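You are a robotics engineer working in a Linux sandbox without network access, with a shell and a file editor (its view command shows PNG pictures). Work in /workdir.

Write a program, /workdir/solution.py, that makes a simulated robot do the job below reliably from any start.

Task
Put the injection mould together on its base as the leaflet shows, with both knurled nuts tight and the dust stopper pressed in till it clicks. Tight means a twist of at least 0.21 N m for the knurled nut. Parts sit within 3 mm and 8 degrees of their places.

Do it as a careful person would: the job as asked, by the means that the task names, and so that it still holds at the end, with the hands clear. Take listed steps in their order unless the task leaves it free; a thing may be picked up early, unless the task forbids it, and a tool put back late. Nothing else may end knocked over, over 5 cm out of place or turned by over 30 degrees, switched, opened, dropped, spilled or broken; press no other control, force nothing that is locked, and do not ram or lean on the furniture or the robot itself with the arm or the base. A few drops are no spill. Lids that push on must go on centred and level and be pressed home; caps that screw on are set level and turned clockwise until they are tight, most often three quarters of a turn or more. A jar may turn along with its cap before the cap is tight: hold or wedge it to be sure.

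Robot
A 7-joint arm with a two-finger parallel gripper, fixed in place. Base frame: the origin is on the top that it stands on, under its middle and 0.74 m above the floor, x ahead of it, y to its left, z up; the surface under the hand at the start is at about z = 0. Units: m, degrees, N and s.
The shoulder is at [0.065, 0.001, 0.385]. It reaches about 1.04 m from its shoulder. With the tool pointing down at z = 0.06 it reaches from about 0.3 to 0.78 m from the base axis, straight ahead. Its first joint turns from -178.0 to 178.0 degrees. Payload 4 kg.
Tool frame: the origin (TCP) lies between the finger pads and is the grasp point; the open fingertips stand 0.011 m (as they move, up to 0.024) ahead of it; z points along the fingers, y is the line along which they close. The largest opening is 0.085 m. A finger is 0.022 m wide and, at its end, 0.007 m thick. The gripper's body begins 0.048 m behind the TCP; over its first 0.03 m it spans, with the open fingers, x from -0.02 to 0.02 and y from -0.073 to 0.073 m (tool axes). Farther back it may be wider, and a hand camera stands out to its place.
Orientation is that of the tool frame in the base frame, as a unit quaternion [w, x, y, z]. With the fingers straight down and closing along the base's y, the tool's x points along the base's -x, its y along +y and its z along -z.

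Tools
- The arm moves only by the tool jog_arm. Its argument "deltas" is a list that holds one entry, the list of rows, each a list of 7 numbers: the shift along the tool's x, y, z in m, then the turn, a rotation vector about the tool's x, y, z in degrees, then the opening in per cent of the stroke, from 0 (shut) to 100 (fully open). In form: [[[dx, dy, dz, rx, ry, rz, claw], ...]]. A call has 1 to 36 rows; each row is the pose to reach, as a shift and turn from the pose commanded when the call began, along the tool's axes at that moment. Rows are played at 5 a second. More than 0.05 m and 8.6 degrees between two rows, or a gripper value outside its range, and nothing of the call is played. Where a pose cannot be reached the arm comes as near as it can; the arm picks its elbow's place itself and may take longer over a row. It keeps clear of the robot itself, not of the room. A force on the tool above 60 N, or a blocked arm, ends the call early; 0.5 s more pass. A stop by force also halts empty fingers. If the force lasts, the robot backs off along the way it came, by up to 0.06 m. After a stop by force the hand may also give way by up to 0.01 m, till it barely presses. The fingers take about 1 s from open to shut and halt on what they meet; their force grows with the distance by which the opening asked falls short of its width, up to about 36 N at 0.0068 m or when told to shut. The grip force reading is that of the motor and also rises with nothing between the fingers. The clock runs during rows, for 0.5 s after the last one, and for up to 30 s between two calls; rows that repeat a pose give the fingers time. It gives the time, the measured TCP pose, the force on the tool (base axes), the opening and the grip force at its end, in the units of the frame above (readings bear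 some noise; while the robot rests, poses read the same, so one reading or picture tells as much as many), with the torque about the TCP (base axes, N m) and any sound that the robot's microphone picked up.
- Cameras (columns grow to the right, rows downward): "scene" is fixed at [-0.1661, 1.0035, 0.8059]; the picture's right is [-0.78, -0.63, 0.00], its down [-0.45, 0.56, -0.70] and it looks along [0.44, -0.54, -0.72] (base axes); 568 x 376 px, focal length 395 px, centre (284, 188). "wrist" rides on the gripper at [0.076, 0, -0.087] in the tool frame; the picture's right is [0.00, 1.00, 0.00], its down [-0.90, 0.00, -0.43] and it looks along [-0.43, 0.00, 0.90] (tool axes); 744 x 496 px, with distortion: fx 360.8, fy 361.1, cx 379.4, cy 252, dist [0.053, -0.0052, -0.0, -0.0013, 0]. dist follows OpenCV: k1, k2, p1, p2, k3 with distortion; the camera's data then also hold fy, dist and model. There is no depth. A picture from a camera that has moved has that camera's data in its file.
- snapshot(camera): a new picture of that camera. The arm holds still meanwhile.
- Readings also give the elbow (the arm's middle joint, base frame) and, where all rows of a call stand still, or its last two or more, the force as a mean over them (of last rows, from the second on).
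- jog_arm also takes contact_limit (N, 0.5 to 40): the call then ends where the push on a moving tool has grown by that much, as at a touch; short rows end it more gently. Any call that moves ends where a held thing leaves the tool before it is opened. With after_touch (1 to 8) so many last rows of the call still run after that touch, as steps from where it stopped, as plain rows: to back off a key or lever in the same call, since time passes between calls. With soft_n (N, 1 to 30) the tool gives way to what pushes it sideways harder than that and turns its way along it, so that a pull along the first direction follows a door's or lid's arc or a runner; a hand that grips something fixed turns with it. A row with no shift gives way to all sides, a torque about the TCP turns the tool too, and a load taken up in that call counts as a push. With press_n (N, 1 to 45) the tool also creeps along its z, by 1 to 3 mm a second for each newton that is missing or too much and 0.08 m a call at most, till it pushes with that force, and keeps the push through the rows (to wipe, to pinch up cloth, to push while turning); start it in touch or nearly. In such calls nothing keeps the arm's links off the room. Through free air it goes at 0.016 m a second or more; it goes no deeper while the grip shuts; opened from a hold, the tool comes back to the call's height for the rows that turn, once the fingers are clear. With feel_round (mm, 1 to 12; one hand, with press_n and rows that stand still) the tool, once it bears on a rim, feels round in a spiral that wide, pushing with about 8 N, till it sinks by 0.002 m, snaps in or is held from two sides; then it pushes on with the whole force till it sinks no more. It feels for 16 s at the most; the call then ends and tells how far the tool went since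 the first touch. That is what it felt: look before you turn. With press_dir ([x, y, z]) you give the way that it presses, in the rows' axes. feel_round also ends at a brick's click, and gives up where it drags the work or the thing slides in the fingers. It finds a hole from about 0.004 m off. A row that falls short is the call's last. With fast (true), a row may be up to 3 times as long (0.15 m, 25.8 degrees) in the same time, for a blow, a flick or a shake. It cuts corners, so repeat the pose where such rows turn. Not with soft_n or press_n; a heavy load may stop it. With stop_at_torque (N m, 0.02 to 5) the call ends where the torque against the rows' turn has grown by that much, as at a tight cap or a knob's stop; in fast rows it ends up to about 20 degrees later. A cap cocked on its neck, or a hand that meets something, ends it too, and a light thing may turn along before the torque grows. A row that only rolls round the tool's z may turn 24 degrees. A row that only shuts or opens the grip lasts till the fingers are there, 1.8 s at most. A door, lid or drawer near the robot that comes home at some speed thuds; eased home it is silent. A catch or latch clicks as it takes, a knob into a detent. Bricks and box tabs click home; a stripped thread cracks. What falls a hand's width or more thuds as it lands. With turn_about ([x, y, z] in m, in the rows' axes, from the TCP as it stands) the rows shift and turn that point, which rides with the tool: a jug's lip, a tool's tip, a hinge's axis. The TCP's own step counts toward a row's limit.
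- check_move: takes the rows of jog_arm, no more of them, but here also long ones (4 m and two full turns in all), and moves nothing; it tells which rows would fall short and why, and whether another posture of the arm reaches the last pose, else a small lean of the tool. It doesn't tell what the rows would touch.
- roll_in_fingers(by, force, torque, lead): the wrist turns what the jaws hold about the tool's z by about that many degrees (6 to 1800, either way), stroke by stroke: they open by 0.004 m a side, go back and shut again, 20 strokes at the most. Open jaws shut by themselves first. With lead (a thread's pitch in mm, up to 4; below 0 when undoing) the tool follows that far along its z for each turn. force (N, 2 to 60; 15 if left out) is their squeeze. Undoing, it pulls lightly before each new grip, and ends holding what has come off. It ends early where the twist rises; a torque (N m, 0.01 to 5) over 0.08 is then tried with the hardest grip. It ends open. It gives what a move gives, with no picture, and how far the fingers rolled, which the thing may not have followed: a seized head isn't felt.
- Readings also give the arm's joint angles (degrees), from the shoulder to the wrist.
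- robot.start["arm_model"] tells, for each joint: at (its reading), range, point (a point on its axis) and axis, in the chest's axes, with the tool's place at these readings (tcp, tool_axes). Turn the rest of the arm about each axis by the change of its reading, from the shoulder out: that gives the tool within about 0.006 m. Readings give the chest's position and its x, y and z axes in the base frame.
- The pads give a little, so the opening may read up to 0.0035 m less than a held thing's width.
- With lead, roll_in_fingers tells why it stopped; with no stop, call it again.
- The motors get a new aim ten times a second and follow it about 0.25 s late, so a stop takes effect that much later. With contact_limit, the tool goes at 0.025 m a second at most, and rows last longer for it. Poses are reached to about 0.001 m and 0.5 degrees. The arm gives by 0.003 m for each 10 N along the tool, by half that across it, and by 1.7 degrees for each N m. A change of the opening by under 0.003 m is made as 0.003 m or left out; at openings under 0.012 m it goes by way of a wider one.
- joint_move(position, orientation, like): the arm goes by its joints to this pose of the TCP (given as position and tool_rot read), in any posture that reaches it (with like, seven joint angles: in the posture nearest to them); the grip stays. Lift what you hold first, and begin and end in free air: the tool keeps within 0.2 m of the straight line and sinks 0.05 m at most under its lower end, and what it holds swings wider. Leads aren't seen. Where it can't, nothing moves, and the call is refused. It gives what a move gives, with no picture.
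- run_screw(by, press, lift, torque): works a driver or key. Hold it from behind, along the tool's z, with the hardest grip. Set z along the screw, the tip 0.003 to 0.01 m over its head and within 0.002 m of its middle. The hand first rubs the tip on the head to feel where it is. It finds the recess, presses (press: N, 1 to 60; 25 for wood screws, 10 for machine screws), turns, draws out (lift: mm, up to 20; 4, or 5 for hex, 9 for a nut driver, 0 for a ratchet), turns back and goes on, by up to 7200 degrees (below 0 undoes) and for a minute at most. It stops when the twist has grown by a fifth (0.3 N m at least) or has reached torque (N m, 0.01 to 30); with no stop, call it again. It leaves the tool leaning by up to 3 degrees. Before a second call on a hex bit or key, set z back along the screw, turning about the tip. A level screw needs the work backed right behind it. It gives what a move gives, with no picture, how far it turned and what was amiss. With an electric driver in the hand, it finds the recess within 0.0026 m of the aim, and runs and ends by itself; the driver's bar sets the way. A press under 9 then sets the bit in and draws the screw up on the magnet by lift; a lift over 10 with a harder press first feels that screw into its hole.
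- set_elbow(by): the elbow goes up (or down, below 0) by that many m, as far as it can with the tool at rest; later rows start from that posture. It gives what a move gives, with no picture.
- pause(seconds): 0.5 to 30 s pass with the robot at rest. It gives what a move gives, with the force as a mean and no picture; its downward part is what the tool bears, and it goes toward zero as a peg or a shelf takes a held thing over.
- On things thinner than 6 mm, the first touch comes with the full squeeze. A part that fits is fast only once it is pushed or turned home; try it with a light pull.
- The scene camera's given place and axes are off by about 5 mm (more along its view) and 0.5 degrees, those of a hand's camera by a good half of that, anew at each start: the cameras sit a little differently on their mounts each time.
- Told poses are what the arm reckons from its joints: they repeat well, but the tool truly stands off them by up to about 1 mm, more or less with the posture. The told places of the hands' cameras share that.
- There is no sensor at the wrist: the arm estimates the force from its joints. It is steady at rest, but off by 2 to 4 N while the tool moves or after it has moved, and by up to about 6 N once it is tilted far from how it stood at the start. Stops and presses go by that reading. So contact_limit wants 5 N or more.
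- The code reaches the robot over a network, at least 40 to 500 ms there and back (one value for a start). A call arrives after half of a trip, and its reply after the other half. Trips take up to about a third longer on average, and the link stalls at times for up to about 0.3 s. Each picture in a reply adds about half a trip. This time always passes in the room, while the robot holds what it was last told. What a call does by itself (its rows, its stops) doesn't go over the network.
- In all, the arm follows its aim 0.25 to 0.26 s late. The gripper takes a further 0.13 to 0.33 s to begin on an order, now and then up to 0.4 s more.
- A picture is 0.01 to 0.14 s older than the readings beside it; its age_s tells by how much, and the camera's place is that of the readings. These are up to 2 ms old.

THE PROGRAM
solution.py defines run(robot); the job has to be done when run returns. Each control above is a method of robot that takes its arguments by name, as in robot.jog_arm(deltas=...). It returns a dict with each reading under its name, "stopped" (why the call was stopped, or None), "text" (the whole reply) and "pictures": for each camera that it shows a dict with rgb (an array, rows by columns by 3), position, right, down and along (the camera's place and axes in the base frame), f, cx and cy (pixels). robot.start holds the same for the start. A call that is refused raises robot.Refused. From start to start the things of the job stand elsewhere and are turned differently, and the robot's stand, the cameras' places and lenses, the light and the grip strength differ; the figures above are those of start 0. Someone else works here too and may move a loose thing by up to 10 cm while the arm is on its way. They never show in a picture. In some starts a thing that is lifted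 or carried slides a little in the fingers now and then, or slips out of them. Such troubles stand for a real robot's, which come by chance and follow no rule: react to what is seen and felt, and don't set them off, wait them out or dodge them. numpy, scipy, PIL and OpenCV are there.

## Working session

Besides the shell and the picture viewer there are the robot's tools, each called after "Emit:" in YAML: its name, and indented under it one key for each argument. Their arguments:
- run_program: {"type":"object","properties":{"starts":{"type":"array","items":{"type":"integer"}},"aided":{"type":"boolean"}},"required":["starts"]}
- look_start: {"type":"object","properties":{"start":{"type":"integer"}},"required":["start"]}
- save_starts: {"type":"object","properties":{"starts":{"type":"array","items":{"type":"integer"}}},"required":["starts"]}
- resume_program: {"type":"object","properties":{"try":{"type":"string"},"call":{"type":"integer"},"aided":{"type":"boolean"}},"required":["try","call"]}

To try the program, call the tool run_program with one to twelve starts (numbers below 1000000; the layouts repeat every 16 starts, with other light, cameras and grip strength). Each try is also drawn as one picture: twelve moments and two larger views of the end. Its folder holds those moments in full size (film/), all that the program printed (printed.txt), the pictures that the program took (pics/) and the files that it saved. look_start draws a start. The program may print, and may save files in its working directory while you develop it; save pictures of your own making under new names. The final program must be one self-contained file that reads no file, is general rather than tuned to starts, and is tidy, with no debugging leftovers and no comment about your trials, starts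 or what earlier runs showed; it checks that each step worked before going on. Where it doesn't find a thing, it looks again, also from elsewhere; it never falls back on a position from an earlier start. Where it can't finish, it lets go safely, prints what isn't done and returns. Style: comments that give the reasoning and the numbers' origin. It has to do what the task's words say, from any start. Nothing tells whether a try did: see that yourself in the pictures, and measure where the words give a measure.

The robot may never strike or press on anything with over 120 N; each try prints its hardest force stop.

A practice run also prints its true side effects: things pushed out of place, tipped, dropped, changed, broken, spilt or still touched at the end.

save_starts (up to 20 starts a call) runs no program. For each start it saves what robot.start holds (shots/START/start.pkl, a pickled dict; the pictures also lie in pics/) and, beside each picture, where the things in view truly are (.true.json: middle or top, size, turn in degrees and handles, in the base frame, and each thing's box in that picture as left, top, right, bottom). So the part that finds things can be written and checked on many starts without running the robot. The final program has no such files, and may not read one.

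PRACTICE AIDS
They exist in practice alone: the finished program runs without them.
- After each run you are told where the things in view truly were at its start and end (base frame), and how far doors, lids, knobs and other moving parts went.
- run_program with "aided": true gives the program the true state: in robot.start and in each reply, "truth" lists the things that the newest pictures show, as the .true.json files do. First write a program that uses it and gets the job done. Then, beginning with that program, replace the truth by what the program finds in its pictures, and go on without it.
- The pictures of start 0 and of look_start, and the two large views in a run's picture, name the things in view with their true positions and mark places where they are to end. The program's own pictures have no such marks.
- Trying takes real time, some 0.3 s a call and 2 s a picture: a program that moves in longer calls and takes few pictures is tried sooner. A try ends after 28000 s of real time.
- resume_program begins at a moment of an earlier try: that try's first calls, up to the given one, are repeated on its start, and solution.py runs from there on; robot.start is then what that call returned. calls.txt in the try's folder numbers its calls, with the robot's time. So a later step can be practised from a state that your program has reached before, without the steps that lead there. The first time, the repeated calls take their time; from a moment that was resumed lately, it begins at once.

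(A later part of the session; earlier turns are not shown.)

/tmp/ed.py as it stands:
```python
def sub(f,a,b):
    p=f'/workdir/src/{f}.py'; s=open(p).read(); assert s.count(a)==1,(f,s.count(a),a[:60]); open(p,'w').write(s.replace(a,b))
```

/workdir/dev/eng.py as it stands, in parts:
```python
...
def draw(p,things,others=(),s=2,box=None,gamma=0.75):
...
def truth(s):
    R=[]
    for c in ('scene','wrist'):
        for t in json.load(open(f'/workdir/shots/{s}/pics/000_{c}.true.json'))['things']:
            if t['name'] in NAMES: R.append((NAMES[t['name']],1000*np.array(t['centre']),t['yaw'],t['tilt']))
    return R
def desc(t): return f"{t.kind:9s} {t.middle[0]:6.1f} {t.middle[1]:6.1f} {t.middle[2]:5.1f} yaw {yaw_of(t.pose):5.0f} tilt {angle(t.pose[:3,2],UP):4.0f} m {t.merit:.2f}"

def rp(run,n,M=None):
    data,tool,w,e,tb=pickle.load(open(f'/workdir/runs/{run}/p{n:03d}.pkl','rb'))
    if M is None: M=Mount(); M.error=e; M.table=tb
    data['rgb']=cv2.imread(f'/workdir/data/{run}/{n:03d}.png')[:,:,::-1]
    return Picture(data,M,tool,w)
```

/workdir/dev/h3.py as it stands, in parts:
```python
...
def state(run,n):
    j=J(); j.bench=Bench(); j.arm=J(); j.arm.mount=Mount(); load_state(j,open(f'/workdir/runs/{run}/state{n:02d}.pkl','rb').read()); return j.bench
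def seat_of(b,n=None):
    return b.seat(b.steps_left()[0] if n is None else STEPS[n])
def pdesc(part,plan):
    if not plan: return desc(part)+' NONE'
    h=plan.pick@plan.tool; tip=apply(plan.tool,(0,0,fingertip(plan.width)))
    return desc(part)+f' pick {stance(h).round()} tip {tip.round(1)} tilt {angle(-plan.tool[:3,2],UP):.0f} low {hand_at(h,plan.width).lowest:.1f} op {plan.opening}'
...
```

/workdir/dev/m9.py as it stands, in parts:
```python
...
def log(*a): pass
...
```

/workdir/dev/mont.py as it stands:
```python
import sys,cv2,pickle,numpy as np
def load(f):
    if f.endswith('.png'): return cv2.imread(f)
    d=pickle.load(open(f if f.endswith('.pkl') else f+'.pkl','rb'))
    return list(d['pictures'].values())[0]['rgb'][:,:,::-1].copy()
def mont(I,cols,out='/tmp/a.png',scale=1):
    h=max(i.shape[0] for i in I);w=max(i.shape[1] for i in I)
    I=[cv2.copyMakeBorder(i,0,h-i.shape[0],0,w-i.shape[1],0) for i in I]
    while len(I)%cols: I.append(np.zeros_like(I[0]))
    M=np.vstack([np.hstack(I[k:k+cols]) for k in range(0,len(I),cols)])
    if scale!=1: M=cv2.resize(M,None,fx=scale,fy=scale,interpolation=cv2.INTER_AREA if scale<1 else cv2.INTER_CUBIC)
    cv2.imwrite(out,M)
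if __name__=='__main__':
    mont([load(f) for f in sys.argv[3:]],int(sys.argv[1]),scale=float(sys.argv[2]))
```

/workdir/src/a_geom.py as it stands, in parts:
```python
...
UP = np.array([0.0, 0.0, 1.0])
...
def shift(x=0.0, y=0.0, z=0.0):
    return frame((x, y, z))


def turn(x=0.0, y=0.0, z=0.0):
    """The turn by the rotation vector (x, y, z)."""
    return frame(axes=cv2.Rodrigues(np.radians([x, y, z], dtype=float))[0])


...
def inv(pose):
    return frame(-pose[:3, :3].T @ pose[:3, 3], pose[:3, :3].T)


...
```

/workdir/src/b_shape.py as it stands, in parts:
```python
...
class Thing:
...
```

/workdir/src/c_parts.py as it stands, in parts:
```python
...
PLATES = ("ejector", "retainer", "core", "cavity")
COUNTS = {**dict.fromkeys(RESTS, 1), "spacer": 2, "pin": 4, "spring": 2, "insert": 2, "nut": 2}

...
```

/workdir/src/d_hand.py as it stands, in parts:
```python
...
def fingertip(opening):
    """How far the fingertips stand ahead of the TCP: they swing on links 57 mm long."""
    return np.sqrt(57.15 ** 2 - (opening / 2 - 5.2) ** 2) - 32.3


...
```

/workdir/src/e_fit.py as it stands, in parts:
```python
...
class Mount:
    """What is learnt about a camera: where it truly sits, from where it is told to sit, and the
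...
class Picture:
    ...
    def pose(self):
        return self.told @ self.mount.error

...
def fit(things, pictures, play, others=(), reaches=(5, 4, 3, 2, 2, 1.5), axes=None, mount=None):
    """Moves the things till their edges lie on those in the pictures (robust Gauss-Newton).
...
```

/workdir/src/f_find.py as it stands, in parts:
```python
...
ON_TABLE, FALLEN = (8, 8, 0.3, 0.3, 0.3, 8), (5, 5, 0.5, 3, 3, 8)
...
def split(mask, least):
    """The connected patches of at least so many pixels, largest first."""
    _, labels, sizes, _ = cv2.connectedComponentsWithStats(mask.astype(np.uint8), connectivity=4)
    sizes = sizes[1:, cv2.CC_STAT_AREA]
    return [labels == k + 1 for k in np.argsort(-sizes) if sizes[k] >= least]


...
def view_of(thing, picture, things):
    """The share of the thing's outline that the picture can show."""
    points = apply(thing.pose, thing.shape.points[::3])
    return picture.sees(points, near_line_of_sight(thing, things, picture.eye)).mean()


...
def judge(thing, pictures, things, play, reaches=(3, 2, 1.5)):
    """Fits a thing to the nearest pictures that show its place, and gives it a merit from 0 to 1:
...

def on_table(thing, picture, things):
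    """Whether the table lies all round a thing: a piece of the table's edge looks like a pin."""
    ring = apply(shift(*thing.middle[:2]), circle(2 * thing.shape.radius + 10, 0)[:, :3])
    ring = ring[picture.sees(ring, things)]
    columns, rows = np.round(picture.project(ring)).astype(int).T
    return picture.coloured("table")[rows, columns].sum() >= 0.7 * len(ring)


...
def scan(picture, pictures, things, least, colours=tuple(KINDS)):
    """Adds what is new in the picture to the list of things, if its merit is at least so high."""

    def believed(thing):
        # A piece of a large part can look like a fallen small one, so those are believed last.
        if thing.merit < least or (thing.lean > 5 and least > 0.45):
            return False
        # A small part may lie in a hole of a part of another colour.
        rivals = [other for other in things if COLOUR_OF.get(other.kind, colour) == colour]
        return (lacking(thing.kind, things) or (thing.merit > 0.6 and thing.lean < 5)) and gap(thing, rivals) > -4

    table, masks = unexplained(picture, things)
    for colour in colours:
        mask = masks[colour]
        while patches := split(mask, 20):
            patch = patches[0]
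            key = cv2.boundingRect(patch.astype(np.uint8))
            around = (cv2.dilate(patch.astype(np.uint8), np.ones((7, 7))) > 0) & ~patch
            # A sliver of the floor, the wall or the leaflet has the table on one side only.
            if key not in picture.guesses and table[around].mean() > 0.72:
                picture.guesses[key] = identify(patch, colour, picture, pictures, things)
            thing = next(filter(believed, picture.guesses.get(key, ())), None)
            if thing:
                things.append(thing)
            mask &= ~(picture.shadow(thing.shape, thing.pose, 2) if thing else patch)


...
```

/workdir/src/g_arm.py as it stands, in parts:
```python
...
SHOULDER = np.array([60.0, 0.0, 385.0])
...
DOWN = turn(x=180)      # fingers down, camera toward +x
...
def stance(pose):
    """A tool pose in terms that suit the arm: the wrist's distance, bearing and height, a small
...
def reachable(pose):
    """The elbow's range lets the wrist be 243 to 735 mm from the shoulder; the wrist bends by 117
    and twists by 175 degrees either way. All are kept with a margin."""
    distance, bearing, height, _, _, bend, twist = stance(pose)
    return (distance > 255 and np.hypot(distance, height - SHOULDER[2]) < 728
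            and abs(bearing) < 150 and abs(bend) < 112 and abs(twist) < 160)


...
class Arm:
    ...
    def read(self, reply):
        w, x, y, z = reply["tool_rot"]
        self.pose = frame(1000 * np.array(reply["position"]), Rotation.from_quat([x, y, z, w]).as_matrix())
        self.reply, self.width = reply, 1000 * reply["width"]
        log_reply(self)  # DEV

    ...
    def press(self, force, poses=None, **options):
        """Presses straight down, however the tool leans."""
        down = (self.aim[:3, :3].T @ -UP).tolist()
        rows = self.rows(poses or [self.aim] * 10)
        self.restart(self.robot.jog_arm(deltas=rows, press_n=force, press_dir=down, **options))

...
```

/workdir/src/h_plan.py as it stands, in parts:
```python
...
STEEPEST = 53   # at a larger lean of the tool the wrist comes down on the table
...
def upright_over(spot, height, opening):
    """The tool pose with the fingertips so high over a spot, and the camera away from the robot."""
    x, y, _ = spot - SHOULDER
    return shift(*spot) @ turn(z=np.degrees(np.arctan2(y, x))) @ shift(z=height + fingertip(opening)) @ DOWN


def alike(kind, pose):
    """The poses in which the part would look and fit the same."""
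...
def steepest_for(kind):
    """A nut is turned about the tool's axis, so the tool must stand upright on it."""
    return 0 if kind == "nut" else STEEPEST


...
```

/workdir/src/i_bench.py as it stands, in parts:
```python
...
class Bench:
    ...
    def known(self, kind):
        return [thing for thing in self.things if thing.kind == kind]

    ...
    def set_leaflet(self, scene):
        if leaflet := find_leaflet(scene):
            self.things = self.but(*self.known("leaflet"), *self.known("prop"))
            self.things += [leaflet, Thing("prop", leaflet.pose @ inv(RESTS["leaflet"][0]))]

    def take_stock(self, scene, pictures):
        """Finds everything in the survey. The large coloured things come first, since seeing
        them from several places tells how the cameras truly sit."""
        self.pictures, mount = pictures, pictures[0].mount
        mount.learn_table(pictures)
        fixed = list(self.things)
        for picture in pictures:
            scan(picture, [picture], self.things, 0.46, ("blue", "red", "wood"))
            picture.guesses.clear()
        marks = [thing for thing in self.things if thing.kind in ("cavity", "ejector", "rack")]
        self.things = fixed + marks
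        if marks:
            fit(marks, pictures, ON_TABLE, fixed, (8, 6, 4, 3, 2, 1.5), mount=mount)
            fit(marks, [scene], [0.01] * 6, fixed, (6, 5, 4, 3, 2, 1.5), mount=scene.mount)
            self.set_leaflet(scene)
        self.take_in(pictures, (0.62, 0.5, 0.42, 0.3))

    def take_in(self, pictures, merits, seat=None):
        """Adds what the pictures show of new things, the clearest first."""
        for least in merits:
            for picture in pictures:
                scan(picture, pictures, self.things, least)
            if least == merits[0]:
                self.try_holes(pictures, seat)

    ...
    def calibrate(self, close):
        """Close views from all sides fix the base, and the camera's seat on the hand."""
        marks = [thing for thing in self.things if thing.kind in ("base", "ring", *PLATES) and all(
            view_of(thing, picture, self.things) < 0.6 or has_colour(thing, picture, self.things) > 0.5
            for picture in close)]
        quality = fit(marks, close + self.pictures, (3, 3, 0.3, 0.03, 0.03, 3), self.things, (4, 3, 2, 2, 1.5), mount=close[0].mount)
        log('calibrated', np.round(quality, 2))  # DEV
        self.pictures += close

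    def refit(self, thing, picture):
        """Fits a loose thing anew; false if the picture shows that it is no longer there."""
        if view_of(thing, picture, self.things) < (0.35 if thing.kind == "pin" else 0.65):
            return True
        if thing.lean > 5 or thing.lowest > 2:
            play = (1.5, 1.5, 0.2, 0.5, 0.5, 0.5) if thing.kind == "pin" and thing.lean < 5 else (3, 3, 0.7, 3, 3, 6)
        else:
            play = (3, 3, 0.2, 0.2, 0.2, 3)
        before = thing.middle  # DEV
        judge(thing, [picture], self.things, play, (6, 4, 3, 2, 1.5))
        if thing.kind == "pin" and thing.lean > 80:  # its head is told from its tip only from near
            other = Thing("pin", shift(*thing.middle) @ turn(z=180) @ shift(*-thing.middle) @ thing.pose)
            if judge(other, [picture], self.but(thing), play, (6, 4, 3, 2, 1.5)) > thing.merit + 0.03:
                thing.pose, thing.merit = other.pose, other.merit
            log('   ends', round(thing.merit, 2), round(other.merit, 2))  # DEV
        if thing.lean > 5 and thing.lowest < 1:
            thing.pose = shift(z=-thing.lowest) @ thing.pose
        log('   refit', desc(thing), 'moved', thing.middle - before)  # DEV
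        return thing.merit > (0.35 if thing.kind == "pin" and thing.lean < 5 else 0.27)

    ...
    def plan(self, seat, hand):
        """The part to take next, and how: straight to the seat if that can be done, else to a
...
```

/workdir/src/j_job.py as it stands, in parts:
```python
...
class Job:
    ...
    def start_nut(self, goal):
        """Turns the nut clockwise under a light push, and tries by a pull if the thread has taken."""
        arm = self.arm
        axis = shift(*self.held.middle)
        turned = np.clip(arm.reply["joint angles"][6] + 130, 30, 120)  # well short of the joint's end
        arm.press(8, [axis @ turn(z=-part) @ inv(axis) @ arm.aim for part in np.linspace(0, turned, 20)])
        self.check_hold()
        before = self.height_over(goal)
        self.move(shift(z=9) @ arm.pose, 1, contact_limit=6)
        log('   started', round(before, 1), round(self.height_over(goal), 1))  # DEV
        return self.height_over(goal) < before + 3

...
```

```bash
cd /workdir && grep -v '^      \.' runs/024_start29/log.txt | head -32 | cut -c1-160; ls dev; ls data | tr '\n' ' '; nproc; free -g
```

```text
  thing stand       0.5   43.0 450.0 yaw    0 tilt   0 m 0.00
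  thing cavity    -41.7  403.7   8.9 yaw  160 tilt   0 m 0.71
  thing ejector   284.2  347.3   5.7 yaw  145 tilt   0 m 0.72
  thing rack      645.8  389.7  12.0 yaw  180 tilt   0 m 0.46
  thing leaflet   464.7  582.4 130.4 yaw   -4 tilt  59 m 0.00
  thing prop      471.4  682.0   2.5 yaw   -4 tilt   0 m 0.00
  thing spacer    176.8  419.9  25.9 yaw  144 tilt   0 m 0.76
  thing spacer    115.3  301.9  25.9 yaw -176 tilt   0 m 0.81
  thing bush      378.9  442.9  16.8 yaw   -0 tilt   0 m 0.66
  thing ring      559.8  110.5   5.8 yaw    0 tilt   0 m 0.83
  thing retainer  352.3  114.0   4.6 yaw  175 tilt   0 m 0.79
  thing spring    630.0  330.5  14.7 yaw   -0 tilt   0 m 0.76
  thing nut       617.5  250.3   7.9 yaw    0 tilt   0 m 0.79
  thing nut       742.5  169.1   7.9 yaw    0 tilt   0 m 0.70
  thing insert    547.5  288.3  10.0 yaw   67 tilt   0 m 0.64
  thing spring    610.2  453.3  14.6 yaw    0 tilt   0 m 0.76
  thing base      375.7  234.5  60.4 yaw    0 tilt   0 m 0.59
  thing core      187.4  205.8  10.1 yaw    5 tilt   0 m 0.71
calibrated [0.84 0.82 0.81 0.83 0.6  0.71]
===== spacer (-70, 0, 20)
 plan spacer    176.8  419.9  25.9 yaw  144 tilt   0 m 0.76 (array([434.47,  74.35, 369.47,   0.14,   0.  ,  21.64,  69.28]), 56, 68)
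   refit ejector   285.0  347.7   5.4 yaw  145 tilt   0 m 0.86 moved [ 0.66 -0.02  0.03]
   refit spacer    177.5  420.7  25.9 yaw  144 tilt   0 m 0.76 moved [ 0.69  0.87 -0.02]
   refit spacer    115.8  302.2  25.9 yaw -176 tilt   0 m 0.85 moved [ 0.49  0.28 -0.07]
 plan spacer    177.5  420.7  25.9 yaw  144 tilt   0 m 0.76 (array([435.44,  74.27, 369.45,   0.17,   0.  ,  21.77,  69.4 ]), 56, 68)
   refit spacer    177.8  420.2  25.9 yaw  144 tilt   0 m 0.80 moved [ 0.27 -0.49  0.06]
   last look 1.0 0 0.8
   grasp 56.0 tilt 0
   held 0.85 [-1.09 -0.08 60.67] moved [ 0.11 -0.08  0.08] [ 0.07  0.12 -0.12]
   held 0.73 [-1.62  0.36 60.53] moved [-0.53  0.43 -0.14] [ 0.09 -0.62  0.03]
   mould 0.61 [-0.28 -0.14 -0.09] [0.01 0.   0.04]
   held 0.75 [-1.27  0.22 60.3 ] moved [ 0.36 -0.14 -0.23] [ 0.06 -0.04 -0.03]
b1.py
b2.py
build.py
cal0.pkl
cal9.pkl
crop.py
d.sh
e1.py
e2.py
e3.py
e4.py
e5.py
ed.py
eng.py
h1.py
h2.py
h3.py
hooks.py
keep.sh
l.sh
lib0.py
m1.py
m2.py
m3.py
m4.py
m5.py
m6.py
m7.py
m8.py
m9.py
mont.py
q1.py
q2.py
q3.py
rect.py
s.py
src_old
v.py
w0.pkl
w1.pkl
w13.pkl
w15.pkl
w6.pkl
w7.pkl
w8.pkl
w9.pkl
x1.py
x2.py
x3.py
x4.py
z1.py
z2.py
015_start3 015_start7 017_start0 017_start1 017_start2 017_start4 017_start5 017_start6 018_start0 018_start2 018_start4 019_start0 019_start2 019_start4 019_start8 021_start0 021_start2 021_start8 022_start2 022_start8 023_start18 023_start19 023_start21 023_start23 023_start25 023_start26 2
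               total        used        free      shared  buff/cache   available
Mem:               3           0           3           0           0           3
Swap:              0           0           0
```

```bash
cd /workdir && cat dev/ed.py dev/m9.py dev/eng.py dev/h3.py dev/v.py; grep -h calibrated runs/02[1-4]*/log.txt; grep -h 'thing \(base\|rack\)' runs/02[1-4]*/log.txt; python - <<'E'
import pickle
s=pickle.load(open('/workdir/shots/28/start.pkl','rb'))
print(s['arm_model'], s['chest position'] if 'chest position' in s else s.keys())
E
```

```text
def sub(f,a,b):
    p=f'/workdir/src/{f}.py'; s=open(p).read(); assert s.count(a)==1,(f,s.count(a),a[:60]); open(p,'w').write(s.replace(a,b))
exec(open('/workdir/dev/eng.py').read())
if os.environ.get('V'):
    def DBG(t,*a): print('      ',desc(t),np.round(a,2))
def log(*a): pass
for run in sys.argv[1:]:
    s=int(run.split('start')[1]); t0=time.time(); M=Mount(); P=[rp(run,n,M) for n in range(1,11)]
    if os.path.exists(f'shots/{s}/start.pkl'): S=Picture(pickle.load(open(f'shots/{s}/start.pkl','rb'))['pictures']['scene'])
    else:
        d=json.load(open(f'data/{run}/scene.json')); d['rgb']=cv2.imread(f'data/{run}/scene.png')[:,:,::-1]; S=Picture(d)
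    b=Bench(); b.set_leaflet(S); b.take_stock(S,P)
    print(run,round(time.time()-t0),'s',{k:n for k,m in COUNTS.items() if (n:=len(b.known(k)))!=m},'pins',[round(float(t.merit),2) for t in b.known('pin')],[desc(t) for t in b.things if t.kind in COLOUR_OF and t.kind!='pin' and (t.merit<0.55 or t.lean>5)])
    r=b.known('rack')[0]; O=[t for t in b.things if t.kind!='pin']
    print('   holes',[round(float(judge(Thing('pin',r.pose@shift(sd*x,0,10)),P,O,IN_HOLE)),2) for sd in (1,-1) for x in RACK_HOLES],'empty',[round(float(judge(Thing('pin',r.pose@shift(x,0,10)),P,O,IN_HOLE)),2) for x in (60,112,-60,-112)])
import glob,pickle,sys,os
for _f in sorted(glob.glob('/workdir/src/[a-z]_*.py')): exec(compile(open(_f).read(),_f,'exec'))
sys.path.insert(0,'/workdir/dev')
from mont import mont
np.set_printoptions(precision=2,suppress=True,linewidth=200)
NOM=frame((75.5,0.8,-85.6),Rotation.from_matrix(np.c_[[0,1,0],[-0.9026,0,-0.4304],[-0.4304,0,0.9026]]).as_matrix())
def lp(f,mount):
    d=pickle.load(open(f if f.endswith('.pkl') else f+'.pkl','rb')); c=d['pictures']['wrist']
    p=Picture(c,mount,None,d.get('pose',d).get('width',0.085)*1000); p.tool=p.told@inv(NOM); p.name=f; return p
def T(kind,x,y,yaw=0,z=0): return Thing(kind,shift(x,y,z)@turn(z=yaw))
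def draw(p,things,others=(),s=2,box=None,gamma=0.75):
    im=(255*(np.clip(p.rgb[:,:,::-1],0,255)/255)**gamma).astype(np.uint8); im=cv2.resize(im,None,fx=s,fy=s,interpolation=cv2.INTER_CUBIC); U=[]
    for t in things:
        e=t.shape.outline(apply(inv(t.pose),p.eye)); P=apply(t.pose,e[:,:3]); ok=p.sees(P,[o for o in {*things,*others} if o is not t])
        uv=p.project(P[ok]); U.append(uv)
        for u in uv: cv2.circle(im,tuple(((u+.5)*s*16-8).astype(int)),int(16*max(1,s/3)),(0,255,0),-1,cv2.LINE_AA,4)
    if box and len(np.vstack(U)):
        U=np.vstack(U); lo=np.maximum(U.min(0)-12,0)*s; hi=(U.max(0)+12)*s
        im=im[int(lo[1]):int(hi[1]),int(lo[0]):int(hi[0])]; k=box/max(im.shape[:2]); im=cv2.resize(im,None,fx=k,fy=k,interpolation=cv2.INTER_AREA)
    return im
import json,time
def DBG(*a): pass
def log(*a): print(*a)
NAMES={'ejector plate':'ejector','retainer plate':'retainer','core plate':'core','cavity plate':'cavity','ejector pin':'pin','spacer block':'spacer','core insert':'insert','return spring':'spring','sprue bush':'bush','locating ring':'ring','knurled nut':'nut','dust stopper':'stopper'}
def truth(s):
    R=[]
    for c in ('scene','wrist'):
        for t in json.load(open(f'/workdir/shots/{s}/pics/000_{c}.true.json'))['things']:
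            if t['name'] in NAMES: R.append((NAMES[t['name']],1000*np.array(t['centre']),t['yaw'],t['tilt']))
    return R
def desc(t): return f"{t.kind:9s} {t.middle[0]:6.1f} {t.middle[1]:6.1f} {t.middle[2]:5.1f} yaw {yaw_of(t.pose):5.0f} tilt {angle(t.pose[:3,2],UP):4.0f} m {t.merit:.2f}"

def rp(run,n,M=None):
    data,tool,w,e,tb=pickle.load(open(f'/workdir/runs/{run}/p{n:03d}.pkl','rb'))
    if M is None: M=Mount(); M.error=e; M.table=tb
    data['rgb']=cv2.imread(f'/workdir/data/{run}/{n:03d}.png')[:,:,::-1]
    return Picture(data,M,tool,w)
exec(open('/workdir/dev/eng.py').read())
exec(open('/workdir/dev/hooks.py').read().split('def save_state')[1].join(['def save_state','']).split('def SLIP')[0])
STATE=None
class J: pass
def state(run,n):
    j=J(); j.bench=Bench(); j.arm=J(); j.arm.mount=Mount(); load_state(j,open(f'/workdir/runs/{run}/state{n:02d}.pkl','rb').read()); return j.bench
def seat_of(b,n=None):
    return b.seat(b.steps_left()[0] if n is None else STEPS[n])
def pdesc(part,plan):
    if not plan: return desc(part)+' NONE'
    h=plan.pick@plan.tool; tip=apply(plan.tool,(0,0,fingertip(plan.width)))
    return desc(part)+f' pick {stance(h).round()} tip {tip.round(1)} tilt {angle(-plan.tool[:3,2],UP):.0f} low {hand_at(h,plan.width).lowest:.1f} op {plan.opening}'
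if __name__=='__main__' and len(sys.argv)==1:
  for run,n in (('018_start0',18),('018_start2',18),('018_start4',6)):
    b=state(run,n); seat=seat_of(b)
    if run[-1]=='4':
        b.loose('pin')[0].pose=shift(632,-164)@turn(z=-61)@RESTS['pin'][1]
    t0=time.time(); part,plan=b.plan(seat,np.zeros(3)); print(run,pdesc(part,plan),bool(plan_seating(part,seat,b.things)),round(time.time()-t0,1))
exec(open('/workdir/dev/eng.py').read())
# v.py run cols size items...   item: vN (overlay crop), VN (overlay whole), pN (plain picture)
run=sys.argv[1]; cols=int(sys.argv[2]); size=int(sys.argv[3]); d=f'/workdir/runs/{run}'
def pic(n,err=None):
    data,tool,w,e,tb=pickle.load(open(f'{d}/p{n:03d}.pkl','rb')); M=Mount(); M.error=e if err is None else err; M.table=tb
    if not os.path.exists(f'/workdir/data/{run}'): os.system(f'/workdir/dev/keep.sh {run}')
    data['rgb']=cv2.imread(f'/workdir/data/{run}/{n:03d}.png')[:,:,::-1]
    return Picture(data,M,tool,w)
def item(a):
    n=int(a[1:])
    if a[0]=='p': im=draw(pic(n),[],s=1)
    else:
        k,T,O,e=pickle.load(open(f'{d}/v{n:03d}.pkl','rb')); p=pic(k,e)
        T=[Thing(a_,b,Shape(c,m)) for a_,b,c,m in T]; O=[Thing(*o) for o in O]
        im=draw(p,T,O,s=3,box=size) if a[0]=='v' else draw(p,T+[o for o in O if o.kind!='stand'],s=2)
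    k=size/max(im.shape[:2]); im=cv2.resize(im,None,fx=k,fy=k,interpolation=cv2.INTER_AREA); cv2.putText(im,a,(3,14),0,.5,(0,0,255),1); return im
if __name__=='__main__' and sys.argv[4:]: mont([item(a) for a in sys.argv[4:]],cols)
calibrated [0.89 0.86 0.89 0.65 0.85 0.84]
calibrated [0.88 0.87 0.81 0.63 0.87 0.78]
calibrated [0.77 0.75 0.72 0.8  0.68 0.56]
calibrated [0.88 0.86 0.81 0.63 0.88 0.78]
calibrated [0.78 0.75 0.72 0.79 0.68 0.56]
calibrated [0.78 0.83 0.6  0.77 0.86 0.72]
calibrated [0.87 0.88 0.75 0.62 0.88 0.8 ]
calibrated [0.83 0.82 0.74 0.61 0.73 0.84]
calibrated [0.83 0.85 0.62 0.79 0.77 0.87]
calibrated [0.9  0.87 0.81 0.63 0.87 0.78]
calibrated [0.87 0.85 0.81 0.63 0.7  0.88]
calibrated [0.78 0.75 0.69 0.69 0.79 0.57]
calibrated [0.87 0.82 0.77 0.82 0.9  0.6 ]
calibrated [0.84 0.82 0.81 0.83 0.6  0.71]
calibrated [0.77 0.8  0.72 0.7  0.86 0.59]
calibrated [0.84 0.85 0.79 0.74 0.86 0.35]
calibrated [0.86 0.85 0.8  0.61 0.7  0.86]
  thing rack      367.6  266.9  11.9 yaw -107 tilt   0 m 0.67
  thing base      235.4  424.1  60.5 yaw   90 tilt   0 m 0.70
  thing rack      339.7 -137.6  12.2 yaw -128 tilt   0 m 0.83
  thing base      466.0  134.2  60.6 yaw   45 tilt   0 m 0.65
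  thing rack      700.5 -116.9  12.3 yaw  -20 tilt   0 m 0.58
  thing base      432.0  -99.5  60.9 yaw  135 tilt   0 m 0.57
  thing rack      339.6 -137.8  12.2 yaw -128 tilt   0 m 0.80
  thing base      465.9  133.8  60.6 yaw   45 tilt   0 m 0.66
  thing rack      700.7 -117.0  12.4 yaw  -20 tilt   0 m 0.59
  thing base      432.1  -99.6  60.7 yaw  135 tilt   0 m 0.58
  thing rack      339.6 -139.0  12.4 yaw -128 tilt   0 m 0.81
  thing base      466.5  132.3  61.0 yaw   45 tilt   0 m 0.65
  thing rack      726.7 -164.4  12.1 yaw  130 tilt   0 m 0.47
  thing base      432.3  -99.6  60.8 yaw  135 tilt   0 m 0.65
  thing rack      766.9 -184.0  12.2 yaw  -45 tilt   0 m 0.74
  thing base      503.0 -170.4  60.9 yaw  135 tilt   0 m 0.65
  thing rack      700.3  302.0  12.3 yaw   -2 tilt   0 m 0.79
  thing base      475.3  185.6  60.9 yaw    0 tilt   0 m 0.65
  thing rack      593.7  381.9  11.8 yaw    0 tilt   0 m 0.78
  thing base      375.6  234.7  60.5 yaw   -0 tilt   0 m 0.66
  thing rack      577.3  307.0  12.1 yaw    2 tilt   0 m 0.76
  thing base      425.7  185.3  60.5 yaw   -0 tilt   0 m 0.64
  thing rack      736.0  206.4  12.0 yaw   -7 tilt   0 m 0.60
  thing base      476.2  134.8  60.7 yaw   -0 tilt   0 m 0.58
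  thing rack      309.2 -256.0  12.1 yaw -134 tilt   0 m 0.82
  thing base      324.6   -7.4  60.4 yaw   45 tilt   0 m 0.62
  thing rack      645.8  389.7  12.0 yaw  180 tilt   0 m 0.46
  thing base      375.7  234.5  60.4 yaw    0 tilt   0 m 0.59
  thing rack      725.0  340.2  12.4 yaw   13 tilt   0 m 0.69
  thing base      476.5  235.7  60.9 yaw    0 tilt   0 m 0.53
  thing rack      637.9 -178.8  12.4 yaw  -45 tilt   0 m 0.77
  thing base      434.9 -168.2  60.5 yaw  138 tilt   0 m 0.40
  thing rack      577.7  307.3  11.9 yaw    2 tilt   0 m 0.67
  thing base      426.1  185.3  60.4 yaw   -0 tilt   0 m 0.64
{'at': [-7.94, 34.27, -47.37, 80.76, 25.33, 75.87, 139.47], 'range': [[-175.0, 175.0], [-126.0, 126.0], [-175.0, 175.0], [2.0, 145.0], [-175.0, 175.0], [-117.0, 117.0], [-175.0, 175.0]], 'point': [[0.06, 0.0, -0.1283], [0.0593, -0.0053, 0.0], [0.1757, -0.028, 0.1739], [0.2898, -0.0396, 0.3504], [0.4402, 0.0966, 0.3022], [0.5181, 0.1635, 0.2764], [0.5182, 0.1636, 0.1089]], 'axis': [[0.0, 0.0, 1.0], [0.1382, 0.9904, 0.0], [-0.5577, 0.0778, -0.8264], [-0.5085, 0.7548, 0.4143], [-0.737, -0.6304, 0.2438], [-0.6501, 0.7599, -0.0007], [-0.0007, 0.0003, 1.0]], 'slides': [False, False, False, False, False, False, False], 'tcp': [0.5183, 0.1636, -0.0331], 'tool_axes': [[-1.0, -0.0004, -0.0007], [-0.0004, 1.0, -0.0003], [0.0007, -0.0003, -1.0]]} [-0.0001, 0.0, 0.3848]
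```

```bash
cd /workdir && cp -r src dev/src_024 && python - <<'E'
exec(open('dev/ed.py').read())
sub('f_find','''def on_table(thing, picture, things):''','''def settle(thing, pictures, things):
    """A long thing still fits fairly well when it is slid along itself or has one side astray,
    so a middling fit is begun anew from all round, for as long as that makes it better."""
    if thing.kind in LONG and thing.merit < 0.62 and thing.lean < 5 and thing.lowest < 2:
        length, others = thing.shape.high[0], [other for other in things if other is not thing]
        starts = [shift(x) for x in np.arange(-length, length, 8)]
        starts += [shift(y=y) @ turn(z=yaw) for y in (-8, -4, 0, 4, 8) for yaw in (-3, 0, 3, 180)]
        rivals = [Thing(thing.kind, thing.pose @ start) for start in starts]
        best = max(rivals, key=lambda rival: judge(rival, pictures, others, ON_TABLE, (5, 3, 2, 1.5)))
        log('   settle', desc(thing), '->', desc(best))  # DEV
        if best.merit > thing.merit + 0.03:
            thing.pose, thing.merit = best.pose, best.merit
            settle(thing, pictures, things)


def on_table(thing, picture, things):''')
sub('f_find','''            if thing:
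                things.append(thing)
''','''            if thing:
                settle(thing, pictures, things)
                things.append(thing)
''')
sub('c_parts','''COUNTS =''','''LONG = ("base", "rack", *PLATES)
COUNTS =''')
sub('i_bench','''            fit(marks, pictures, ON_TABLE, fixed, (8, 6, 4, 3, 2, 1.5), mount=mount)
''','''            fit(marks, pictures, ON_TABLE, fixed, (8, 6, 4, 3, 2, 1.5), mount=mount)
            self.make_sure(marks, pictures)
''')
sub('i_bench','''    def take_in(self, pictures, merits, seat=None):''','''    def make_sure(self, things, pictures):
        """Fits long things to all the pictures of them at once."""
        for thing in things:
            if judge(thing, pictures, self.things, ON_TABLE):
                settle(thing, pictures, self.things)

    def take_in(self, pictures, merits, seat=None):''')
sub('i_bench','''        """Close views from all sides fix the base, and the camera's seat on the hand."""
''','''        """Close views from all sides fix the base, and the camera's seat on the hand."""
        self.make_sure(self.mould, close)
''')
sub('g_arm','''    """The elbow's range lets the wrist be 243 to 735 mm from the shoulder; the wrist bends by 117
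    and twists by 175 degrees either way. All are kept with a margin."""
    distance, bearing, height, _, _, bend, twist = stance(pose)
    return (distance > 255 and np.hypot(distance, height - SHOULDER[2]) < 728
            and abs(bearing) < 150 and abs(bend) < 112 and abs(twist) < 160)''','''    """The elbow's range lets the wrist be 243 to 735 mm from the shoulder, here and on its way up;
    the wrist bends by 117 and twists by 175 degrees either way. All are kept with a margin."""
    distance, bearing, height, _, _, bend, twist = stance(pose)
    rise = height - SHOULDER[2]
    return (np.hypot(distance, np.clip(rise, 0, 100)) > 252 and np.hypot(distance, rise) < 728
            and abs(bearing) < 150 and abs(bend) < 112 and abs(twist) < 160)''')
sub('h_plan','''    """The tool pose with the fingertips so high over a spot, and the camera away from the robot."""
    x, y, _ = spot - SHOULDER
    return shift(*spot) @ turn(z=np.degrees(np.arctan2(y, x))) @ shift(z=height + fingertip(opening)) @ DOWN''',
'''    """The tool pose with the fingertips so high over a spot, and the camera away from the robot.
    It leans only as far as the arm's reach asks."""
    x, y, _ = spot - SHOULDER
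    tips = shift(*spot + height * UP) @ turn(z=np.degrees(np.arctan2(y, x)))
    poses = [tips @ turn(y=lean) @ shift(z=fingertip(opening)) @ DOWN for lean in sorted(range(-15, 16), key=abs)]
    return next(filter(reachable, poses), poses[0])''')
sub('h_plan','''    """A nut is turned about the tool's axis, so the tool must stand upright on it."""
    return 0 if kind == "nut" else STEEPEST''','''    """A nut is turned while it is held, so the tool must stand nearly upright on it."""
    return 15 if kind == "nut" else STEEPEST''')
sub('j_job','''        arm.press(8, [axis @ turn(z=-part) @ inv(axis) @ arm.aim for part in np.linspace(0, turned, 20)])
''','''        poses = [axis @ turn(z=-part) @ inv(axis) @ arm.aim for part in np.linspace(0, turned, 20)]
        arm.press(8, poses[:6] + list(itertools.takewhile(reachable, poses[6:])))  # a leaning wrist swings round
''')
E
cat > /tmp/t.py <<'E'
import sys; sys.argv=['x','y']
exec(open('/workdir/dev/h3.py').read())
for run in ('024_start28','024_start27','023_start21'):
  for n in (14,):
    b=state(run,n)
    for k in (14,15,16,17,18):
        seat=seat_of(b,k); part,plan=b.plan(seat,np.zeros(3)); print(run,k,pdesc(part,plan), stance(upright_over(seat.pose[:3,3],5,30)).round())
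E
python /tmp/t.py; python dev/m9.py 023_start19 022_start8 2>&1 | cut -c1-300
```

```text
024_start28 14 nut        197.2 -242.7   8.0 yaw    -0 tilt    0 m 0.82 pick [322. -60. 334.  -0.   0.   6.   0.] tip [-0.7 -0.   3. ] tilt 7 low 1.6 op 41.4 [246. -15. 448.  -0.   0.  13.  -0.]
024_start28 15 nut        197.2 -242.7   8.0 yaw    -0 tilt    0 m 0.82 pick [279. -61. 337.  -0.   0.  -9.   1.] tip [ 0. -0.  3.] tilt 0 low 3.0 op 41.4 [317.   8. 448.  -0.   0.  19.  -0.]
024_start28 16 bush       391.3  -86.4  16.8 yaw    -0 tilt    0 m 0.73 pick [343. -15. 355.   0.   0.   6.  -0.] tip [ 0. -0. 21.] tilt 0 low 20.8 op 38 [265.  -2. 430.  -0.   0.   8.  -0.]
024_start28 17 ring        87.5 -286.0   6.1 yaw     0 tilt    0 m 0.88 pick [288. -85. 333.   0.   0.  -8.  -5.] tip [ 0.  -0.   2.5] tilt 0 low 2.6 op 64 [265.  -2. 448.  -0.   0.  12.  -0.]
024_start28 18 stopper    205.6 -115.1   9.5 yaw     0 tilt    0 m 0.69 pick [267. -45. 332.   4.   0.   2. -15.] tip [-0.9 -0.   9.6] tilt 15 low 6.8 op 31.8 [265.  -2. 457.  -0.   0.  14.  -0.]
024_start27 14 nut       -364.8  167.6   8.0 yaw    -0 tilt    0 m 0.64 pick [494. 149. 327.   4. -17.  35. -46.] tip [-0.8 -0.   5.1] tilt 15 low 2.2 op 41.4 [372.  21. 449.  -0.   0.  25.  -0.]
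024_start27 15 nut       -364.8  167.6   8.0 yaw    -0 tilt    0 m 0.64 pick [494. 149. 327.   4. -17.  35. -46.] tip [-0.8 -0.   5.1] tilt 15 low 2.2 op 41.4 [505.  15. 449.  -0.   0.  42.   0.]
024_start27 16 bush       575.7   68.8  12.5 yaw   -61 tilt   66 m 0.65 pick [647. -12. 259.   4. -31.  79. -38.] tip [ 1.1 -0.  27.2] tilt 23 low 8.1 op 38 [438.  18. 431.  -0.   0.  31.   0.]
024_start27 17 ring       858.0  121.9   6.1 yaw    -0 tilt    0 m 0.82 pick [712.   3. 311.   4. -16.  52.  47.] tip [ 2.9 -0.   5.6] tilt 23 low 1.4 op 64 [438.  18. 449.  -0.   0.  33.   0.]
024_start27 18 stopper    591.2  224.9   9.7 yaw    -0 tilt    0 m 0.65 pick [575.  23. 344.   0.   0.  40. -23.] tip [-2.5 -0.   9.5] tilt 0 low 9.7 op 31.8 [438.  18. 458.  -0.   0.  35.   0.]
023_start21 14 nut        461.3 -299.9   8.0 yaw     0 tilt    0 m 0.80 pick [501. -37. 337.  -0.   0.  28.   7.] tip [ 0. -0.  3.] tilt 0 low 2.9 op 41.4 [539. -24. 449.  -0.   0.  46.   0.]
023_start21 15 nut        461.3 -299.9   8.0 yaw     0 tilt    0 m 0.80 pick [501. -37. 337.  -0.   0.  28.   7.] tip [ 0. -0.  3.] tilt 0 low 2.9 op 41.4 [412. -17. 449.  -0.   0.  30.   0.]
023_start21 16 bush       652.5 -165.1  17.0 yaw     0 tilt    0 m 0.72 pick [615. -16. 355.  -0.   0.  48.   1.] tip [ 0. -0. 21.] tilt 0 low 21.0 op 38 [475. -21. 431.  -0.   0.  35.   0.]
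023_start21 17 ring       549.0 -318.6   6.2 yaw    -0 tilt    0 m 0.86 pick [584. -33. 333.  -0.   0.  41.   3.] tip [ 0.  -0.   2.5] tilt 0 low 2.7 op 64 [475. -21. 449.  -0.   0.  38.   0.]
023_start21 18 stopper    640.9 -263.2   9.5 yaw    -0 tilt    0 m 0.63 pick [638. -24. 344.   0.   0.  51.  -6.] tip [ 0.  -0.   9.5] tilt 0 low 9.5 op 31.8 [475. -21. 458.  -0.   0.  39.   0.]
023_start19 50 s {'pin': 2} pins [0.59, 0.53] ['rack       668.6  -95.9  12.3 yaw   130 tilt    0 m 0.53']
   holes [0.09, 0.11, 0.53, 0.59, 0.11, 0.07, 0.09, 0.07] empty [0.19, 0.08, 0.18, 0.07]
022_start8 55 s {'pin': 2} pins [0.61, 0.61] ['stopper    452.7 -266.3   9.5 yaw    -0 tilt    0 m 0.39']
   holes [0.0, 0.0, 0.61, 0.61, 0.1, 0.1, 0.1, 0.1] empty [0.13, 0.1, 0.0, 0.0]
```

```bash
cd /workdir && cat > /tmp/t.py <<'E'
exec(open('/workdir/dev/eng.py').read())
run=sys.argv[1]; s=int(run.split('start')[1])
print([(c,y) for k,c,y,_ in truth(s) if k=='pin'])
M=Mount(); P=[rp(run,n,M) for n in range(1,11)]
S=Picture(pickle.load(open(f'shots/{s}/start.pkl','rb'))['pictures']['scene'])
b=Bench(); b.set_leaflet(S); b.take_stock(S,P)
r=b.known('rack')[0]
print([round(view_of(r,p,b.things),2) for p in P])
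mont([draw(p,[r],b.things,s=2,box=500) for p in P if view_of(r,p,b.things)>0.3],3)
E
python /tmp/t.py 023_start19; grep -v '^      \.' runs/023_start19/log.txt | grep 'hole\|rack' | head
```

```text
[(array([610., -27.,  48.]), -50.0), (array([636., -58.,  48.]), -50.0), (array([662., -88.,  48.]), -50.0), (array([ 688., -119.,   48.]), -50.0), (array([610., -27.,  48.]), -50.0), (array([636., -58.,  48.]), -50.0), (array([662., -88.,  48.]), -50.0), (array([ 688., -119.,   48.]), -50.0)]
   settle rack       725.7 -164.8  12.0 yaw   130 tilt    0 m 0.47 -> rack       725.7 -164.8  12.0 yaw   130 tilt    0 m 0.47
   settle rack       726.7 -164.3  12.0 yaw   130 tilt    0 m 0.47 -> rack       668.6  -95.9  12.3 yaw   130 tilt    0 m 0.53
   settle rack       668.6  -95.9  12.3 yaw   130 tilt    0 m 0.53 -> rack       668.6  -95.9  12.3 yaw   130 tilt    0 m 0.53
   hole pin        661.9  -88.4  48.7 yaw   130 tilt    0 m 0.59
   hole pin        687.9 -118.9  48.2 yaw   130 tilt    0 m 0.53
[np.float64(0.0), np.float64(0.3), np.float64(0.09), np.float64(0.41), np.float64(0.0), np.float64(0.0), np.float64(0.52), np.float64(1.0), np.float64(0.25), np.float64(0.0)]
  thing rack      726.7 -164.4  12.1 yaw  130 tilt   0 m 0.47
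   refit rack      726.4 -164.5  12.1 yaw  130 tilt   0 m 0.44 moved [-0.3  -0.05 -0.01]
   refit rack      726.5 -164.5  12.1 yaw  130 tilt   0 m 0.45 moved [ 0.14 -0.04  0.  ]
   refit rack      726.5 -164.6  12.1 yaw  130 tilt   0 m 0.44 moved [-0.06 -0.14 -0.  ]
   hole pin       661.7  -88.2  47.7 yaw  130 tilt   0 m 0.63
   hole pin       635.6  -57.7  47.9 yaw  130 tilt   0 m 0.61
   hole pin       687.7 -118.8  48.1 yaw  130 tilt   0 m 0.59
   hole pin       609.9  -27.2  47.9 yaw  130 tilt   0 m 0.57
```

View /tmp/a.png

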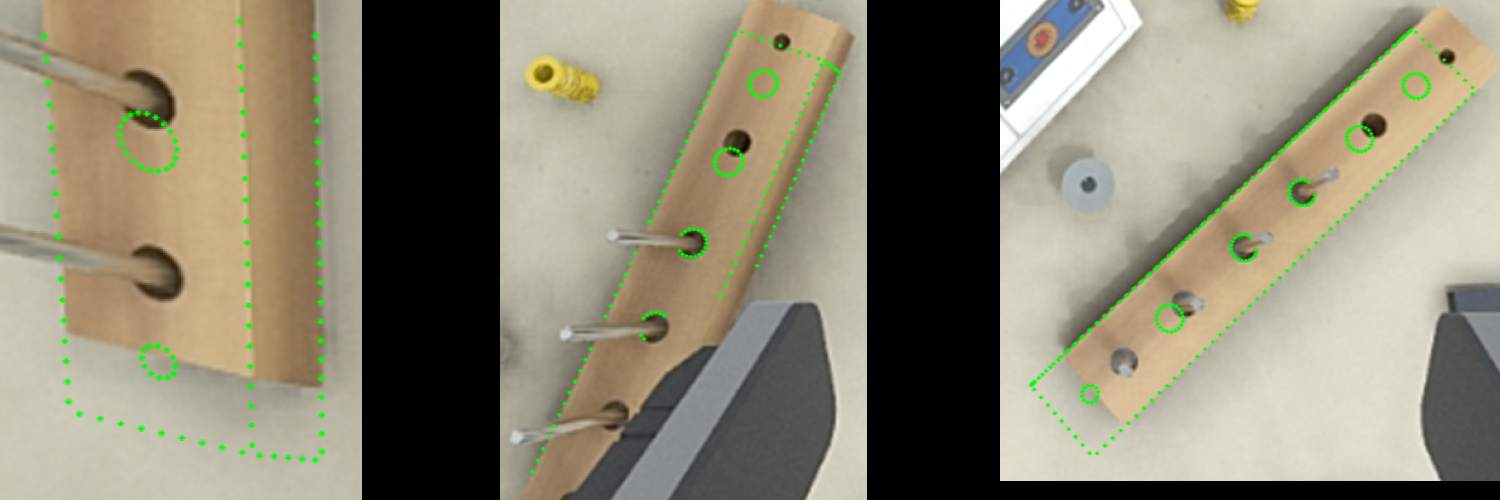

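```bash
cd /workdir && python - <<'E'
exec(open('dev/ed.py').read())
sub('f_find','''        starts = [shift(x) for x in np.arange(-length, length, 8)]
        starts += [shift(y=y) @ turn(z=yaw) for y in (-8, -4, 0, 4, 8) for yaw in (-3, 0, 3, 180)]
''','''        ways = (0, 180) if thing.kind == "rack" else (0,)
        starts = [shift(x) @ turn(z=way) for x in np.arange(-length, length, 8) for way in ways]
        starts += [shift(y=y) @ turn(z=yaw) for y in (-8, -4, 0, 4, 8) for yaw in (-3, 0, 3)]
''')
sub('f_find','thing.merit < 0.62 and thing.lean < 5 and thing.lowest < 2','thing.merit < 0.7 and thing.lean < 5 and thing.lowest < 2')
sub('i_bench','''        if thing.kind == "pin" and thing.lean > 80:''','''        if 0.27 < thing.merit < 0.55:
            settle(thing, [picture], self.things)
        if thing.kind == "pin" and thing.lean > 80:''')
E
sed -i 's/^def log(\*a): pass/def log(*a):\n    if "settle" in a[0]: print(*a)/' dev/m9.py; (python dev/m9.py 023_start19 023_start21 023_start26 > /tmp/o1 & python dev/m9.py 022_start8 023_start23 015_start3 > /tmp/o2; wait; cat /tmp/o1 /tmp/o2) 2>&1 | cut -c1-300
```

```text
   settle rack       725.7 -164.8  12.0 yaw   130 tilt    0 m 0.47 -> rack       680.5 -111.4  12.0 yaw   -50 tilt    0 m 0.77
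   settle base       432.4  -99.7  60.7 yaw   135 tilt    0 m 0.66 -> base       432.4  -99.7  60.8 yaw   135 tilt    0 m 0.65
023_start19 74 s {} pins [0.66, 0.64, 0.59, 0.53] []
   holes [0.64, 0.66, 0.59, 0.53, 0.09, 0.05, 0.11, 0.07] empty [0.08, 0.08, 0.08, 0.52]
   settle base       503.0 -170.4  60.9 yaw   135 tilt    0 m 0.65 -> base       503.0 -170.5  61.2 yaw   135 tilt    0 m 0.67
023_start21 49 s {} pins [0.6, 0.59, 0.54, 0.48] []
   holes [0.59, 0.6, 0.54, 0.48, 0.08, 0.04, 0.16, 0.11] empty [0.07, 0.07, 0.13, 0.57]
   settle base       425.7  185.3  60.5 yaw    -0 tilt    0 m 0.64 -> base       425.7  185.3  60.5 yaw    -0 tilt    0 m 0.64
023_start26 49 s {} pins [0.66, 0.6, 0.59, 0.57] []
   holes [0.57, 0.59, 0.66, 0.6, 0.16, 0.04, 0.05, 0.04] empty [0.08, 0.17, 0.16, 0.52]
   settle cavity     268.4  121.9   9.1 yaw   154 tilt    0 m 0.65 -> cavity     268.4  121.9   9.2 yaw   154 tilt    0 m 0.66
   settle rack       701.6 -118.6  12.2 yaw   -20 tilt    0 m 0.59 -> rack       701.6 -118.6  12.3 yaw   -20 tilt    0 m 0.59
   settle rack       700.6 -117.0  12.5 yaw   -20 tilt    0 m 0.65 -> rack       700.6 -117.0  12.6 yaw   -20 tilt    0 m 0.65
   settle core       216.2 -158.2   9.9 yaw   123 tilt    0 m 0.70 -> core       216.2 -158.1   9.8 yaw   123 tilt    0 m 0.70
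   settle base       432.1  -99.6  60.7 yaw   135 tilt    0 m 0.58 -> base       432.1  -99.6  60.7 yaw   135 tilt    0 m 0.58
022_start8 89 s {'pin': 2} pins [0.61, 0.61] ['stopper    452.7 -266.3   9.5 yaw    -0 tilt    0 m 0.39']
   holes [0.0, 0.0, 0.61, 0.61, 0.1, 0.1, 0.1, 0.1] empty [0.13, 0.1, 0.0, 0.0]
   settle base       475.3  185.6  60.9 yaw     0 tilt    0 m 0.65 -> base       475.3  185.5  61.2 yaw     0 tilt    0 m 0.66
023_start23 53 s {} pins [0.6, 0.57, 0.52, 0.51] []
   holes [0.6, 0.57, 0.52, 0.51, 0.09, 0.13, 0.19, 0.22] empty [0.07, 0.11, 0.16, 0.54]
   settle ejector    492.9  118.8   5.9 yaw   165 tilt    0 m 0.60 -> ejector    492.9  118.8   5.9 yaw   165 tilt    0 m 0.61
   settle rack       682.4 -114.6  12.0 yaw   -49 tilt    0 m 0.58 -> rack       682.4 -114.8  11.9 yaw   -49 tilt    0 m 0.63
   settle rack       682.4 -114.8  11.9 yaw   -49 tilt    0 m 0.63 -> rack       682.4 -114.8  11.9 yaw   -49 tilt    0 m 0.63
   settle base       432.8  -99.2  60.5 yaw   135 tilt    0 m 0.63 -> base       432.8  -99.2  60.6 yaw   135 tilt    0 m 0.63
015_start3 56 s {} pins [0.77, 0.66, 0.6, 0.55] []
   holes [0.66, 0.77, 0.6, 0.55, 0.09, 0.05, 0.07, 0.11] empty [0.08, 0.11, 0.14, 0.47]
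```

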